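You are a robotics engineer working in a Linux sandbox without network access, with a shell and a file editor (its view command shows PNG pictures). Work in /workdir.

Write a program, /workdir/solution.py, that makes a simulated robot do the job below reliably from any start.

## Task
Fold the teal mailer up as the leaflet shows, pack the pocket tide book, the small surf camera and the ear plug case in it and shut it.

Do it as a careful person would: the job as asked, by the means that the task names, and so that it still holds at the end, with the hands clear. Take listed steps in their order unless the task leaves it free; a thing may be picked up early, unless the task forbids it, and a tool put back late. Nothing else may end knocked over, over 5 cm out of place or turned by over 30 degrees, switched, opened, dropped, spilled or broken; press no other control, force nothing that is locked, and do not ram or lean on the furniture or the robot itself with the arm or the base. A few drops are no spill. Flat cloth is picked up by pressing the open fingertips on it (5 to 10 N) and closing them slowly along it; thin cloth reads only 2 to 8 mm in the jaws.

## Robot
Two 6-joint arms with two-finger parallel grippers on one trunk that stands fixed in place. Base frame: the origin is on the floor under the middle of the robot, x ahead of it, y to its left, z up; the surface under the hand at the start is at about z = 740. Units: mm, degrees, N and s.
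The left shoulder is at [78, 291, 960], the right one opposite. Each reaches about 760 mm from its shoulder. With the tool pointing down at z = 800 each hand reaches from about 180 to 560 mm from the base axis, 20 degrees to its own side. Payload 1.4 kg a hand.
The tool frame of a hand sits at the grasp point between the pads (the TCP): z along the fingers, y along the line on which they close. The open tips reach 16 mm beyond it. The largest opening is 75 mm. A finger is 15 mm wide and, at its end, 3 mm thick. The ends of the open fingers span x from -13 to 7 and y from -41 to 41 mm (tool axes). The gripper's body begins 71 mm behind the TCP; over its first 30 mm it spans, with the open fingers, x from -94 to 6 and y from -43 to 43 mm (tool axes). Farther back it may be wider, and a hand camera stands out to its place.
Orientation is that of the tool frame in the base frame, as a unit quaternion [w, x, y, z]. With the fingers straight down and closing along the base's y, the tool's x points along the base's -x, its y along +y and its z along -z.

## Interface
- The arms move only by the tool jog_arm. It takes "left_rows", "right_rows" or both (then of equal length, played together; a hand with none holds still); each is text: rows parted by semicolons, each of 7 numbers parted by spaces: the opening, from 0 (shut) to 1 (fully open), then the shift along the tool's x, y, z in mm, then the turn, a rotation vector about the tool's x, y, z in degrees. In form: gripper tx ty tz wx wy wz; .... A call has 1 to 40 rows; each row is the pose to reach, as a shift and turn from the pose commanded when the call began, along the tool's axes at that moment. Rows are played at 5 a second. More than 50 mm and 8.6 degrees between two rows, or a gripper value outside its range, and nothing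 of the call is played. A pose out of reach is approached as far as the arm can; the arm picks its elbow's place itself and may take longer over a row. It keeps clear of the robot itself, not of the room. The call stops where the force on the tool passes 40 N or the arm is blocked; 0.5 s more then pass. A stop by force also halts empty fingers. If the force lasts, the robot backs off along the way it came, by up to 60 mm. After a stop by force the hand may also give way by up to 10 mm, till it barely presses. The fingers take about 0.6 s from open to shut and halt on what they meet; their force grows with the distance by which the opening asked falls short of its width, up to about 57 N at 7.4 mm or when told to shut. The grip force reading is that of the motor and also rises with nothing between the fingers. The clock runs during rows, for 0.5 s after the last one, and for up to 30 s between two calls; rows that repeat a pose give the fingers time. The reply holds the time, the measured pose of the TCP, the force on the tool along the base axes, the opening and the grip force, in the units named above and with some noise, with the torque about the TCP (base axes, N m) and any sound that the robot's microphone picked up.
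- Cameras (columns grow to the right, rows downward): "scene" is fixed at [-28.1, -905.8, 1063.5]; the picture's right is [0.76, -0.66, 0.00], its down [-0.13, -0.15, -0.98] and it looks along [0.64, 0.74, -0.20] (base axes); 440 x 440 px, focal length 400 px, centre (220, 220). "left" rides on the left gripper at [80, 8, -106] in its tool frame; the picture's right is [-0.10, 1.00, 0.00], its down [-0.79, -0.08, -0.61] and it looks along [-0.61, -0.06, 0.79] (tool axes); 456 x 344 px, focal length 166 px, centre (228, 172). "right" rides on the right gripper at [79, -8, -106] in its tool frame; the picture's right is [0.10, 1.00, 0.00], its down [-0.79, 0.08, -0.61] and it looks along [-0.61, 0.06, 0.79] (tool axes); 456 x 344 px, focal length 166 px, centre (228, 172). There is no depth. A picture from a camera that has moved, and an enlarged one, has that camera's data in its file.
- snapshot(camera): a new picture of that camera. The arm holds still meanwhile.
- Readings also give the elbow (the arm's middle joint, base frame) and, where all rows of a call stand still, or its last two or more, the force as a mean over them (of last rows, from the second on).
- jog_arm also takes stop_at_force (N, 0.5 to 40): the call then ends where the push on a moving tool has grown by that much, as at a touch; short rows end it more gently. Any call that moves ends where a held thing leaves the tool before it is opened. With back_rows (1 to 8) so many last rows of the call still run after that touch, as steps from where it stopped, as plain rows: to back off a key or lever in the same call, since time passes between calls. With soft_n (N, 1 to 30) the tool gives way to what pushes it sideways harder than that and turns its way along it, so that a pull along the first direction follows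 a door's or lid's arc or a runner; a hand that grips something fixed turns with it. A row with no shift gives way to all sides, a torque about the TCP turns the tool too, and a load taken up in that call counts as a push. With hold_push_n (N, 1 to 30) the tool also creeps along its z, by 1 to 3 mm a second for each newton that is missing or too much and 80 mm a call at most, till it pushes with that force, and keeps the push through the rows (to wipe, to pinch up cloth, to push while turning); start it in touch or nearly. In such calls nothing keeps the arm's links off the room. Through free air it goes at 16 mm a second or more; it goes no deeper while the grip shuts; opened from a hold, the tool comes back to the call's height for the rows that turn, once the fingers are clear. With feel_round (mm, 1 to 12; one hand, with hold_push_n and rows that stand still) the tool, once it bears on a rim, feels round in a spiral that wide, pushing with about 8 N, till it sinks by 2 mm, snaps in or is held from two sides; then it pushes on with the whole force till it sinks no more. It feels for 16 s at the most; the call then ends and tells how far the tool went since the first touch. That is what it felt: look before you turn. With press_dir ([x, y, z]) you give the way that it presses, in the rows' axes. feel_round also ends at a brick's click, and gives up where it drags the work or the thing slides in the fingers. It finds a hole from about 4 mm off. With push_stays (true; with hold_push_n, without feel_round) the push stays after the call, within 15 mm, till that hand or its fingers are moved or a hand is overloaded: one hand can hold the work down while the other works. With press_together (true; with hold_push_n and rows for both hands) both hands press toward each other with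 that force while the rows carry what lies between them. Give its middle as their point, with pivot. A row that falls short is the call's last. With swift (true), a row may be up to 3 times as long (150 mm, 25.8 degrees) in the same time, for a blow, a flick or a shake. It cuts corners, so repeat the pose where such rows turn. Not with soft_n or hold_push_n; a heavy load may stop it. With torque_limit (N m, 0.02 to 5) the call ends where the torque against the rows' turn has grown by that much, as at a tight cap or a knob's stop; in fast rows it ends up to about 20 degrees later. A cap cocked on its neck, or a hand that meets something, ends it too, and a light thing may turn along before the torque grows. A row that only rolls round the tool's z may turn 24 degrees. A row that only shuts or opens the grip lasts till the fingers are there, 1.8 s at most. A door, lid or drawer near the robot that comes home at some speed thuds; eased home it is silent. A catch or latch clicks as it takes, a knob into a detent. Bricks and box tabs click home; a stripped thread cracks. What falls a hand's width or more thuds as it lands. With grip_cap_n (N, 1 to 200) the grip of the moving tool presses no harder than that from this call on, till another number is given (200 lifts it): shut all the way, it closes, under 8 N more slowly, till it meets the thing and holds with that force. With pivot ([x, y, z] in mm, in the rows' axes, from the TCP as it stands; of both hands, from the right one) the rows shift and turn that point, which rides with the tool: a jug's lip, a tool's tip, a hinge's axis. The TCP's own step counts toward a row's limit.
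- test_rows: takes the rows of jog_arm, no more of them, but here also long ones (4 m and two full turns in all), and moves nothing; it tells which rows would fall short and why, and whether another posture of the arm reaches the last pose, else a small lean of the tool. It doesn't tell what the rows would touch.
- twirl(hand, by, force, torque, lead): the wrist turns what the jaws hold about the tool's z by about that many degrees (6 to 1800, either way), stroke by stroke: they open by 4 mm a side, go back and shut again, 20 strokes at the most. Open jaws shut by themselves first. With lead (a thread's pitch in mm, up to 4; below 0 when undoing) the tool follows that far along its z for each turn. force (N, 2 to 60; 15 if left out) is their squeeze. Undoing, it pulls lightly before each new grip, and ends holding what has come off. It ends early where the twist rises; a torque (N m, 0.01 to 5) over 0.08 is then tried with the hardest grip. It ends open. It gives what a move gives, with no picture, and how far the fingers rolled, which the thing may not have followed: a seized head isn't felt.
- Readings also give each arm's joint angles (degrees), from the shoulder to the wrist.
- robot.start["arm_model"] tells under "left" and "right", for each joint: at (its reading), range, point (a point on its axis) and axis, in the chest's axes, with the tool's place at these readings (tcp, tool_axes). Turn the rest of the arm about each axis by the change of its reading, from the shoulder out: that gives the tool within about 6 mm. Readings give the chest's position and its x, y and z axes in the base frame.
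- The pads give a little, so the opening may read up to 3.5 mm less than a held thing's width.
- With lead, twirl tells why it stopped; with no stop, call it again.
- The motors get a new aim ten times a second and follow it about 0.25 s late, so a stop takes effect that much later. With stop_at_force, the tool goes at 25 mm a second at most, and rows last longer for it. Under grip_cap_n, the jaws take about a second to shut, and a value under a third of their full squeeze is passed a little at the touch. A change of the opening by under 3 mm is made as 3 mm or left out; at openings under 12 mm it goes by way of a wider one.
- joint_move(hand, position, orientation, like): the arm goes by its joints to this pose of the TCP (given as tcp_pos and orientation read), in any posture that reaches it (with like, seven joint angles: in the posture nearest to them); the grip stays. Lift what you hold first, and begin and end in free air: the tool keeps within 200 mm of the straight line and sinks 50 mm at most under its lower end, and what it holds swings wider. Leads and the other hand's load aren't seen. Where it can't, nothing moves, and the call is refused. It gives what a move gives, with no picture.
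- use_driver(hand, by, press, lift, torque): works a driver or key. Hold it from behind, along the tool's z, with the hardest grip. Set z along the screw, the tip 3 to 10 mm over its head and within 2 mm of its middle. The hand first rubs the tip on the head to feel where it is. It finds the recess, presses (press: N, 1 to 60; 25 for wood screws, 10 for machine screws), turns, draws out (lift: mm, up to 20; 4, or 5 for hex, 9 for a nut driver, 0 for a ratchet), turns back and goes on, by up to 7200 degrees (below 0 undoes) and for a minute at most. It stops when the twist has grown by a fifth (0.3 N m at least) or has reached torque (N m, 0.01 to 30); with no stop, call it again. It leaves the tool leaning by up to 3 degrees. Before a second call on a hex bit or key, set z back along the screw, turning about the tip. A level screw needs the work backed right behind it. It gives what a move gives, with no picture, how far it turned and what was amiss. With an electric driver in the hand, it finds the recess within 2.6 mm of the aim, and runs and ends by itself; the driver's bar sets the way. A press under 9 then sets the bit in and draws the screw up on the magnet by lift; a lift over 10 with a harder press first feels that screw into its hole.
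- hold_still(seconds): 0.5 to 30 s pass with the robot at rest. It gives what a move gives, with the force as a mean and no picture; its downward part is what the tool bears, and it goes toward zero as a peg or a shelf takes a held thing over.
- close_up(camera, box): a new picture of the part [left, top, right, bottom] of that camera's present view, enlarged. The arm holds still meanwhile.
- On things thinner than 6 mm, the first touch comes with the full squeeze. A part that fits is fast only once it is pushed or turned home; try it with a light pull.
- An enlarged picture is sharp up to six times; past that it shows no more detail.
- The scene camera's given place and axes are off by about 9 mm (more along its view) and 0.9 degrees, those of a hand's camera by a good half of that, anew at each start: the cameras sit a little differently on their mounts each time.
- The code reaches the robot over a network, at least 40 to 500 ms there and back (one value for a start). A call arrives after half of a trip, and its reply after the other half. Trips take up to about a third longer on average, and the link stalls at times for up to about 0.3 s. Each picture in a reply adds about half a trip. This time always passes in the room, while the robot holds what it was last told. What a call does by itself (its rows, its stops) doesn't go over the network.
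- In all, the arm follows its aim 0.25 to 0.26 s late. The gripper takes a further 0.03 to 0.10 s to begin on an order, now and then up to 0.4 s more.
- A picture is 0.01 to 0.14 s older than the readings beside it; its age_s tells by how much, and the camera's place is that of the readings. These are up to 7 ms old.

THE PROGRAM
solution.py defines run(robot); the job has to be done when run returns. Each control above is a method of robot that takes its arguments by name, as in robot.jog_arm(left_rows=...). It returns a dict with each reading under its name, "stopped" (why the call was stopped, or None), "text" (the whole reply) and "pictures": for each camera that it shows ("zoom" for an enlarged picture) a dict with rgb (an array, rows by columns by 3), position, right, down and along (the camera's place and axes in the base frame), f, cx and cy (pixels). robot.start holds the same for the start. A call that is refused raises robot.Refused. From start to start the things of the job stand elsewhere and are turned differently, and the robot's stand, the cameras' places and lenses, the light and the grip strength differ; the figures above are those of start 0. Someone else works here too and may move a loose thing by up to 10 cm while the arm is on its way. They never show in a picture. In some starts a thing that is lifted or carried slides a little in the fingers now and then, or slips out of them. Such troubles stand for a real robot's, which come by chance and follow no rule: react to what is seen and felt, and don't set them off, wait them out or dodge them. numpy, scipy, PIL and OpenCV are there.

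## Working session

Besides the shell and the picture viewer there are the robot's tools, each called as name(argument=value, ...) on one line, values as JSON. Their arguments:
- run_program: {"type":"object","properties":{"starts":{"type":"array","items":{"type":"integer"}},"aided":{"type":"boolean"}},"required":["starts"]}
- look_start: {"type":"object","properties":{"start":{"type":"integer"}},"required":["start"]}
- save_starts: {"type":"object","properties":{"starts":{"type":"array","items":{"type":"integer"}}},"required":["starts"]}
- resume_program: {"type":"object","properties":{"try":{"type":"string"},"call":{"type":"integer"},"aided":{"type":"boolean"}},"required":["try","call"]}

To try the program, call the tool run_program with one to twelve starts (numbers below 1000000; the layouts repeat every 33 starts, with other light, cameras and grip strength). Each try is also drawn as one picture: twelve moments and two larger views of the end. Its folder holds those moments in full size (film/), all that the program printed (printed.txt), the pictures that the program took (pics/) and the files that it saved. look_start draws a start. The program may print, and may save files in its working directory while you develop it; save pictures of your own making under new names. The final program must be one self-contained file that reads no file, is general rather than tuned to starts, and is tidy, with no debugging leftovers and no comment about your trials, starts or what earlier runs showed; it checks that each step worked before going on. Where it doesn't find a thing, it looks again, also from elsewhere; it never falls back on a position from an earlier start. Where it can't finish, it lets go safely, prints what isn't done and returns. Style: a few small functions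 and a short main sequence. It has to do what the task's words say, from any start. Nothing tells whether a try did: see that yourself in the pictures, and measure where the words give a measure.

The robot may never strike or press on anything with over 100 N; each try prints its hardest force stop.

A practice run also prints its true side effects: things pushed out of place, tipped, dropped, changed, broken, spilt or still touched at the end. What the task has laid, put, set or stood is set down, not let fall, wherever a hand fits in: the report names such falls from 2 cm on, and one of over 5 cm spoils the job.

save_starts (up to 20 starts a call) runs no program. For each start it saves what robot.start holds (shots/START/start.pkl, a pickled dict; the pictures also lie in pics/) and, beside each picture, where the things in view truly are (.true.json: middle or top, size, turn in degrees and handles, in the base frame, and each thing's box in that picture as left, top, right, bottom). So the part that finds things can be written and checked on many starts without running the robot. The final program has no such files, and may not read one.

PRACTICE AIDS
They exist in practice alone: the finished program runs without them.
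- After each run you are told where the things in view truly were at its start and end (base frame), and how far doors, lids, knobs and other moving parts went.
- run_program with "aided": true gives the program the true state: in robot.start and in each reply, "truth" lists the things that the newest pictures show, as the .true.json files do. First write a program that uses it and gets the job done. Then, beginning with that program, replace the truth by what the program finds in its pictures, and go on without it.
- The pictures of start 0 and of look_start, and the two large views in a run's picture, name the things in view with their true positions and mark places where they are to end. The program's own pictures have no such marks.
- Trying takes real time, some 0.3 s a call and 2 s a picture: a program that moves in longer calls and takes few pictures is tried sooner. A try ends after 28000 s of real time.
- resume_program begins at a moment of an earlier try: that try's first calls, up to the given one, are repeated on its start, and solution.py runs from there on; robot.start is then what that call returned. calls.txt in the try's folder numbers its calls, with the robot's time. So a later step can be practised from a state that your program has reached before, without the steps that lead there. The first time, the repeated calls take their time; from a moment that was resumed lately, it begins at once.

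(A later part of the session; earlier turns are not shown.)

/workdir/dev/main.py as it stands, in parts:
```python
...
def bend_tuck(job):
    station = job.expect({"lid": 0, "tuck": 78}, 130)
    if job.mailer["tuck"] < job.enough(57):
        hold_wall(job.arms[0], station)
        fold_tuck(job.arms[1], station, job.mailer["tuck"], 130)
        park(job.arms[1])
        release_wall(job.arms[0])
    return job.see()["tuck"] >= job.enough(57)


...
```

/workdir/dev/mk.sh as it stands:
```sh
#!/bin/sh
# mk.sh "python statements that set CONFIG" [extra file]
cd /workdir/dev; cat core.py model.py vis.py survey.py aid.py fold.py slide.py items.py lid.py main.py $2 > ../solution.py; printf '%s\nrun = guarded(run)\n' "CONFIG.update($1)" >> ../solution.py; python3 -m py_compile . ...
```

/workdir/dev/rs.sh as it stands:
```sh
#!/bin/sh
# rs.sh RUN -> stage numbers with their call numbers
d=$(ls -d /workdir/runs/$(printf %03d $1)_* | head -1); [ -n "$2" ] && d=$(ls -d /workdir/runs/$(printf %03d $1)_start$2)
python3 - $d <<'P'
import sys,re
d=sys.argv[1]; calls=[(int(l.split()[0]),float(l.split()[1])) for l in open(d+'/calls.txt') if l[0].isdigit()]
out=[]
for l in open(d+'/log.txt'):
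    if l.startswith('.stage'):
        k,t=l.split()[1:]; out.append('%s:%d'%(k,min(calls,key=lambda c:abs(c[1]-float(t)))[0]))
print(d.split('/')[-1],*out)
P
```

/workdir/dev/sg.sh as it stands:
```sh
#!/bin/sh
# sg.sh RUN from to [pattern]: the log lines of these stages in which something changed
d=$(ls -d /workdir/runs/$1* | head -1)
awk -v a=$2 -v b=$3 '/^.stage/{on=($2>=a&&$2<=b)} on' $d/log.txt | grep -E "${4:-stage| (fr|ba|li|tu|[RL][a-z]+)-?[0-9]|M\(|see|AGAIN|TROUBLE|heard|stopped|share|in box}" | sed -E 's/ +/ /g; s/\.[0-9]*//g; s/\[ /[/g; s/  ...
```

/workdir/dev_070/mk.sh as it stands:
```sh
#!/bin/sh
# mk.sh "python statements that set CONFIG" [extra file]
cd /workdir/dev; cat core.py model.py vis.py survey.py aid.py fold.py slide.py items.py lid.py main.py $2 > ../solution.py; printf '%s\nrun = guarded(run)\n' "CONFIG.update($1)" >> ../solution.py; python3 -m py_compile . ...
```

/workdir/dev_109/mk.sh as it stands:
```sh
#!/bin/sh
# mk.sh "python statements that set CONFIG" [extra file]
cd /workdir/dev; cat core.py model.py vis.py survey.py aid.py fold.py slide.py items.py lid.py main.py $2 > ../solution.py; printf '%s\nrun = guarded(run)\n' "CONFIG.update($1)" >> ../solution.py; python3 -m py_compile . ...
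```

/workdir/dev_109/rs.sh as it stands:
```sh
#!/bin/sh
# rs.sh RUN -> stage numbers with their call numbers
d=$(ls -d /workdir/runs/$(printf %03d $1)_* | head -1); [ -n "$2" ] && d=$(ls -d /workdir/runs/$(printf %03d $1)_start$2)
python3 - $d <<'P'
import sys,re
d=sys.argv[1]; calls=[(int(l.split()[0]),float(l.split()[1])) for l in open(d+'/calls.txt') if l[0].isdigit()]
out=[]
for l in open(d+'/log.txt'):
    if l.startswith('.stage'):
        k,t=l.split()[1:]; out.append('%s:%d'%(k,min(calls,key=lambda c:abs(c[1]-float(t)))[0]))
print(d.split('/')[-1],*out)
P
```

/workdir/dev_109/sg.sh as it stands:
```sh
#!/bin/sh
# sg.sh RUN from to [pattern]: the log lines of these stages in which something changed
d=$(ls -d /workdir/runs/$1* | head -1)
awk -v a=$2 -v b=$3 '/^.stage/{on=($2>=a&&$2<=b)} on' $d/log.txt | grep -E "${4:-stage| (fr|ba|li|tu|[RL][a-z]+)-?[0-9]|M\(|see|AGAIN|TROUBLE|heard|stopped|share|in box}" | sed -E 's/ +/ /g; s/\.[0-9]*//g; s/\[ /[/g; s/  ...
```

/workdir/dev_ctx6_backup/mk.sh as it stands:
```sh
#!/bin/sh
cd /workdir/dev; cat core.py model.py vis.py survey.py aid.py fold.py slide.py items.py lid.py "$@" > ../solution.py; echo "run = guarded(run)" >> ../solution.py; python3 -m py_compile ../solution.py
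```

resume_program(try="115_start62", call=670, aided=true)

```text
start 62: the program ran to its end; ended at 1391 s after 145 calls; force stops 0; side effects: none; picture: runs/118_start62/film.png
truly, at the start (base frame, mm): teal mailer middle [320.0, 195.0, 741.0], turned 46.0 degrees; pocket tide book middle [512.0, 450.0, 748.0], turned 33.0 degrees; teal mailer inside top [318.0, 198.0, 743.0], turned 46.0 degrees; small surf camera middle [305.0, -157.0, 752.0], turned 69.0 degrees; ear plug case middle [332.0, 451.0, 749.0], turned 63.0 degrees; teal mailer left front ear middle [304.0, 57.0, 741.0], turned to -0.0 degrees (shut 90.0, open 0.0); teal mailer right back ear middle [337.0, 334.0, 741.0], turned to 0.0 degrees (shut 90.0, open 0.0); teal mailer left wall top middle [211.0, 82.0, 741.0], turned to 0.0 degrees (shut 90.0, open 0.0); teal mailer left outer wall middle [235.0, 107.0, 741.0], turned to -0.0 degrees (shut 90.0, open 0.0); teal mailer right lid wing middle [270.0, 387.0, 741.0], turned to 0.0 degrees (shut 90.0, open 0.0); teal mailer left inner wall middle [187.0, 57.0, 741.0], turned to 0.0 degrees (shut 90.0, open 0.0); teal mailer right wall top middle [430.0, 308.0, 741.0], turned to 0.0 degrees (shut 90.0, open 0.0); teal mailer right inner wall middle [453.0, 333.0, 741.0], turned to 0.0 degrees (shut 90.0, open 0.0); teal mailer right outer wall middle [405.0, 283.0, 741.0], turned to -0.0 degrees (shut 90.0, open 0.0); teal mailer front wall middle [382.0, 136.0, 741.0], turned to 0.0 degrees (shut 90.0, open 0.0); teal mailer left back ear middle [183.0, 174.0, 741.0], turned to 0.0 degrees (shut 90.0, open 0.0)
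truly, at the end (base frame, mm): teal mailer middle [443.0, 125.0, 741.0], turned -85.0 degrees; pocket tide book middle [447.0, 83.0, 751.0], turned 7.0 degrees; teal mailer inside top [447.0, 125.0, 743.0], turned -85.0 degrees; ear plug case middle [464.0, 157.0, 752.0], turned -2.0 degrees; teal mailer left wall top middle [435.0, 212.0, 805.0], turned to 87.9 degrees (shut 90.0, open 0.0); teal mailer left front ear middle [405.0, 210.0, 772.0], turned to 89.5 degrees (shut 90.0, open 0.0); teal mailer left outer wall middle [435.0, 216.0, 773.0], turned to 89.6 degrees (shut 90.0, open 0.0); teal mailer left inner wall middle [436.0, 209.0, 774.0], turned to 91.4 degrees (shut 90.0, open 0.0); teal mailer left back ear middle [465.0, 215.0, 771.0], turned to 89.5 degrees (shut 90.0, open 0.0); teal mailer front wall middle [388.0, 120.0, 773.0], turned to 89.3 degrees (shut 90.0, open 0.0); leaflet middle [626.0, -259.0, 873.0], turned -109.0 degrees; teal mailer lid middle [443.0, 125.0, 802.0], turned to 91.4 degrees (shut 90.0, open 0.0); teal mailer back wall middle [496.0, 129.0, 773.0], turned to 91.1 degrees (shut 90.0, open 0.0); teal mailer right wall top middle [450.0, 37.0, 805.0], turned to 89.5 degrees (shut 90.0, open 0.0)
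truly, parts that move: teal mailer left front ear turns from 90 (shut) to 0 (open) degrees: -0 at the start, -10.1 to 163.6 on the way, 89.5 at the end; teal mailer right back ear turns from 90 (shut) to 0 (open) degrees: 0 at the start, -57.3 to 164.9 on the way, 90 at the end; teal mailer left wall top turns from 90 (shut) to 0 (open) degrees: 0 at the start, 0 to 98.6 on the way, 87.9 at the end; teal mailer left outer wall turns from 90 (shut) to 0 (open) degrees: -0 at the start, -0 to 90.5 on the way, 89.6 at the end; teal mailer right lid wing turns from 90 (shut) to 0 (open) degrees: 0 at the start, -2 to 156.1 on the way, 91 at the end; teal mailer left inner wall turns from 90 (shut) to 0 (open) degrees: 0 at the start, -0.1 to 109.9 on the way, 91.4 at the end; teal mailer right wall top turns from 90 (shut) to 0 (open) degrees: 0 at the start, -0.1 to 97.3 on the way, 89.5 at the end; teal mailer right inner wall turns from 90 (shut) to 0 (open) degrees: 0 at the start, -0.1 to 112.8 on the way, 89.9 at the end
```

```bash
cd /workdir/dev; W=130 ./sg.sh 118_start62 18 21 | head -70
```

```text
stage 18 1123
t1131 l[435 184 787] e[7 -3 8] F[-1 0 5] w9(8 g57) M(441 123 -87 t0)
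t1139 r[510 48 948] e[-0 0 -2] F[-2 -2 1] w2 tu-1
t1145 r[475 45 900] e[5 -3 3] F[-2 -1 4] w2 li2 tu104
t1146 r[477 46 887] e[3 -1 3] F[-2 -3 3] w22 tu108
t1147 r[477 46 884] e[3 -1 2] F[-2 -2 5] w22 tu112
t1148 r[477 47 880] e[3 -1 0] F[-2 -3 4] w22 tu117
t1149 r[477 47 879] e[2 -1 1] F[-2 -2 5] w22 li4 tu120
t1161 r[468 -62 917] e[0 -0 -0] F[1 0 -4] w36 li1
t1164 r[270 -379 969] e[0 1 -5] F[-0 0 -1] w36 tu71
 see (456 95 -90) err(0 1 0) li1/2 tu71/69
stage 19 1180
t1189 l[435 180 787] e[6 -2 8] F[1 0 5] w9(8 g57) M(441 119 -86 t0)
t1197 r[500 -22 855] e[-4 1 0] F[5 0 -0] w0 Rw11
t1198 r[492 -22 860] e[1 1 6] F[6 0 -0] w0 Rw16
t1199 r[481 -17 855] e[2 0 1] F[6 -1 -1] w0 Rw34
t1200 r[472 -7 851] e[0 0 -1] F[5 -0 -1] w0 Rw62
t1202 r[465 5 848] e[-3 1 -3] F[3 -0 -2] w0 Rw86
t1203 r[471 17 848] e[0 -1 -2] F[4 -1 -2] w0 Rw103
t1204 r[479 28 849] e[2 -2 -0] F[2 -1 -2] w0 li-1 Rw122
t1206 r[488 40 851] e[4 -2 1] F[2 -0 -1] w0 li-3 Rw140
t1207 r[499 47 850] e[4 -3 2] F[-4 -4 2] w0 M(443 121 -85 t1) li-6 Rw156
t1220 r[470 -59 879] e[1 0 -1] F[3 1 -2] w0 Rw92
t1222 r[273 -379 975] e[3 0 0] F[2 -0 2] w0 li-0
t1225 l[435 183 786] e[7 0 7] F[-1 0 3] w34 Lt88
t1230 l[402 133 1002] e[0 0 -5] F[-2 -0 -2] w34 Rt89
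 see (456 91 -89) err(1 2 0) li-0/-0 tu71/69 Rw92/91
stage 20 1238
t1249 r[434 9 786] e[4 3 7] F[-0 0 5] w9(9 g57) M(441 127 -84 t0)
t1250 r[430 9 781] e[0 3 2] F[1 -1 16] w9(9 g57) Rt90
t1255 l[518 213 853] e[0 0 -2] F[5 2 -1] w0 Lw3
t1257 l[499 212 857] e[-3 -1 2] F[9 3 -2] w0 Lw8
t1258 l[488 213 855] e[1 -0 1] F[5 2 -1] w0 Lw14
t1259 l[481 208 857] e[5 1 3] F[1 2 1] w0 M(439 127 -83 t0) Lw26
t1260 l[471 197 853] e[1 -0 0] F[3 3 -0] w0 Lw73
t1261 l[457 180 847] e[-8 -5 -4] F[2 3 -2] w0 Lw100
t1262 l[467 170 850] e[-1 -0 -0] F[2 3 -2] w0 M(441 126 -84 t1) Lw114
t1264 l[478 159 852] e[3 0 2] F[1 3 -2] w0 li-2 Lw131
t1266 l[487 148 853] e[4 1 4] F[0 1 -2] w0 Lw146
t1267 l[499 142 853] e[5 3 5] F[2 1 -1] w0 li-4 Lw165
t1276 l[499 141 853] e[5 2 5] F[0 0 -1] w0 M(443 125 -85 t1)
t1280 l[465 248 879] e[-0 -1 -0] F[-5 -6 1] w0 Lw97
t1282 l[275 379 972] e[5 -0 -2] F[2 0 0] w0 li-1
 see (456 95 -89) err(-0 1 -0) li-1/-2 tu70/68 Lw97/97
stage 21 1301
t1318 l[492 111 895] e[-1 -0 5] F[2 -1 4] w41 li4 tu116
t1319 l[470 110 886] e[-9 -1 3] F[6 -1 3] w41 li12 tu113
t1321 l[452 109 873] e[-9 -2 0] F[3 -1 4] w41 li28
t1322 l[445 108 867] e[-0 -2 9] F[2 -0 6] w41 li34 tu116
t1326 l[426 108 837] e[-9 -2 -6] F[3 -2 1] w41 fr90 li59 tu109
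t1327 l[424 108 822] e[-5 -2 -5] F[-1 -0 7] w41 li69
t1330 r[478 -53 921] e[0 0 6] F[-6 -1 1] w0 ba91
t1334 r[440 48 833] e[-0 -2 -3] F[6 1 3] w0 li74 tu111
t1336 l[420 108 829] e[0 -2 3] F[1 -1 -2] w51 tu101
t1340 r[430 46 806] e[-3 -4 1] F[-2 -3 13] w0 li91 tu88
 see (458 96 -89) err(-1 2 -0) li91/106 tu88/88
```

```bash
cd /workdir/dev; sed -i 's/job.enough(57)/job.enough(66)/' main.py; ./mk.sh 'resume=("115_start35",18),until="folding the lid"'; sed -i 's/job.mailer\["tuck"\], 130)/job.mailer["tuck"], 130 if job.tries else 104)/' ../solution.py; ./rs.sh 115 35
```

```text
115_start35 1:102 2:124 3:141 4:158 5:213 6:242 7:275 8:304 9:322 10:379 11:434 12:464 13:492 14:533 15:569 16:604 17:639 18:676 19:738 20:804 21:839
```

resume_program(try="115_start35", call=676, aided=true)

```text
start 35: the program ran to its end; ended at 1228 s after 62 calls; force stops 0; side effects: none; picture: runs/119_start35/film.png
truly, at the start (base frame, mm): teal mailer middle [398.0, -26.0, 741.0], turned -48.0 degrees; pocket tide book middle [521.0, 270.0, 748.0], turned -7.0 degrees; teal mailer inside top [401.0, -23.0, 743.0], turned -48.0 degrees; small surf camera middle [307.0, -185.0, 752.0], turned -11.0 degrees; ear plug case middle [380.0, 239.0, 749.0], turned -33.0 degrees; teal mailer front wall middle [334.0, -83.0, 741.0], turned to 0.0 degrees (shut 90.0, open 0.0); teal mailer right front ear middle [409.0, -165.0, 741.0], turned to -0.0 degrees (shut 90.0, open 0.0); teal mailer left front ear middle [261.0, 1.0, 741.0], turned to -0.0 degrees (shut 90.0, open 0.0); teal mailer left inner wall middle [270.0, 117.0, 741.0], turned to 0.0 degrees (shut 90.0, open 0.0); teal mailer left wall top middle [293.0, 92.0, 741.0], turned to 0.0 degrees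 (shut 90.0, open 0.0); teal mailer right outer wall middle [479.0, -118.0, 741.0], turned to -0.0 degrees (shut 90.0, open 0.0); teal mailer left outer wall middle [316.0, 66.0, 741.0], turned to -0.0 degrees (shut 90.0, open 0.0); teal mailer left back ear middle [387.0, 113.0, 741.0], turned to 0.0 degrees (shut 90.0, open 0.0); teal mailer right wall top middle [502.0, -144.0, 741.0], turned to 0.0 degrees (shut 90.0, open 0.0); teal mailer back wall middle [462.0, 31.0, 741.0], turned to -0.0 degrees (shut 90.0, open 0.0); teal mailer right inner wall middle [525.0, -169.0, 741.0], turned to 0.0 degrees (shut 90.0, open 0.0)
truly, at the end (base frame, mm): teal mailer middle [435.0, 103.0, 741.0], turned -89.0 degrees; pocket tide book middle [441.0, 64.0, 751.0], turned 2.0 degrees; teal mailer inside top [439.0, 103.0, 743.0], turned -89.0 degrees; small surf camera middle [413.0, 129.0, 755.0], turned 91.0 degrees; ear plug case middle [457.0, 133.0, 752.0], turned -56.0 degrees; teal mailer left lid wing middle [489.0, 207.0, 857.0], turned to -0.0 degrees (shut 90.0, open 0.0); teal mailer left wall top middle [434.0, 191.0, 804.0], turned to 90.5 degrees (shut 90.0, open 0.0); teal mailer left front ear middle [403.0, 190.0, 772.0], turned to 89.5 degrees (shut 90.0, open 0.0); teal mailer left outer wall middle [434.0, 194.0, 773.0], turned to 89.6 degrees (shut 90.0, open 0.0); teal mailer left inner wall middle [434.0, 187.0, 773.0], turned to 88.8 degrees (shut 90.0, open 0.0); teal mailer left back ear middle [464.0, 191.0, 772.0], turned to 89.5 degrees (shut 90.0, open 0.0); teal mailer tuck flap middle [464.0, 104.0, 913.0], turned to 82.1 degrees (shut 90.0, open 0.0); teal mailer front wall middle [381.0, 102.0, 773.0], turned to 89.1 degrees (shut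 90.0, open 0.0); teal mailer lid middle [491.0, 104.0, 857.0], turned to -0.7 degrees (shut 90.0, open 0.0); teal mailer back wall middle [490.0, 104.0, 773.0], turned to 89.6 degrees (shut 90.0, open 0.0); teal mailer right wall top middle [437.0, 16.0, 805.0], turned to 88.4 degrees (shut 90.0, open 0.0)
truly, parts that move: teal mailer front wall turns from 90 (shut) to 0 (open) degrees: 0 at the start, 0 to 142.1 on the way, 89.1 at the end; teal mailer right front ear turns from 90 (shut) to 0 (open) degrees: -0 at the start, -11.7 to 153.3 on the way, 89.5 at the end; teal mailer left front ear turns from 90 (shut) to 0 (open) degrees: -0 at the start, -11.7 to 156.7 on the way, 89.5 at the end; teal mailer left inner wall turns from 90 (shut) to 0 (open) degrees: 0 at the start, -0.1 to 107.9 on the way, 88.8 at the end; teal mailer left wall top turns from 90 (shut) to 0 (open) degrees: 0 at the start, -0.2 to 98.1 on the way, 90.5 at the end; teal mailer right outer wall turns from 90 (shut) to 0 (open) degrees: -0 at the start, -0 to 90.5 on the way, 89.6 at the end; teal mailer left outer wall turns from 90 (shut) to 0 (open) degrees: -0 at the start, -0 to 90.4 on the way, 89.6 at the end; teal mailer left back ear turns from 90 (shut) to 0 (open) degrees: 0 at the start, -47.2 to 157.3 on the way, 89.5 at the end
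```

```bash
cd /workdir/dev; W=130 ./sg.sh 119_start35 18 21 | head -40
```

```text
stage 18 1115
t1131 r[494 53 952] e[1 -0 1] F[-3 -2 0] w2 li2 tu-2
t1137 r[454 53 901] e[1 -1 4] F[-3 -3 2] w2 tu105
t1138 r[457 52 887] e[1 -2 3] F[-2 -1 7] w22 tu110
t1141 r[456 54 887] e[1 -0 -1] F[1 -0 0] w22 tu111
t1156 r[270 -377 969] e[-0 2 -5] F[1 -0 -1] w36 tu66
 see (441 107 -89) err(-1 -2 -1) li1/3 tu66/63
AGAIN folding the tuck flap
t1181 l[417 190 784] e[6 -1 5] F[1 0 4] w9(8 g53) M(436 103 -89 t0)
t1190 r[458 53 929] e[0 0 1] F[-2 -1 2] w2 tu63
t1193 r[456 51 902] e[2 -1 4] F[-3 -1 2] w2 tu105
t1194 r[462 51 886] e[4 -1 2] F[-0 -2 3] w22 tu116
t1195 r[462 51 882] e[3 -2 3] F[-2 -2 5] w22 tu122
t1196 r[461 52 873] e[0 -0 -0] F[-3 -0 5] w22 tu131
t1197 r[462 53 867] e[-1 0 -2] F[-3 -0 4] w22 tu137
t1209 r[453 -56 917] e[-1 0 -0] F[2 1 -3] w36 li-1
t1212 r[269 -377 969] e[-0 2 -5] F[1 0 -2] w36 tu82
 see (440 104 -89) err(-0 -1 0) li-1/1 tu82/79
```

```bash
cd /workdir/dev; ./mk.sh ""; rm -rf ../dev_119; cp -r ../dev ../dev_119
```

```text
(no output)
```

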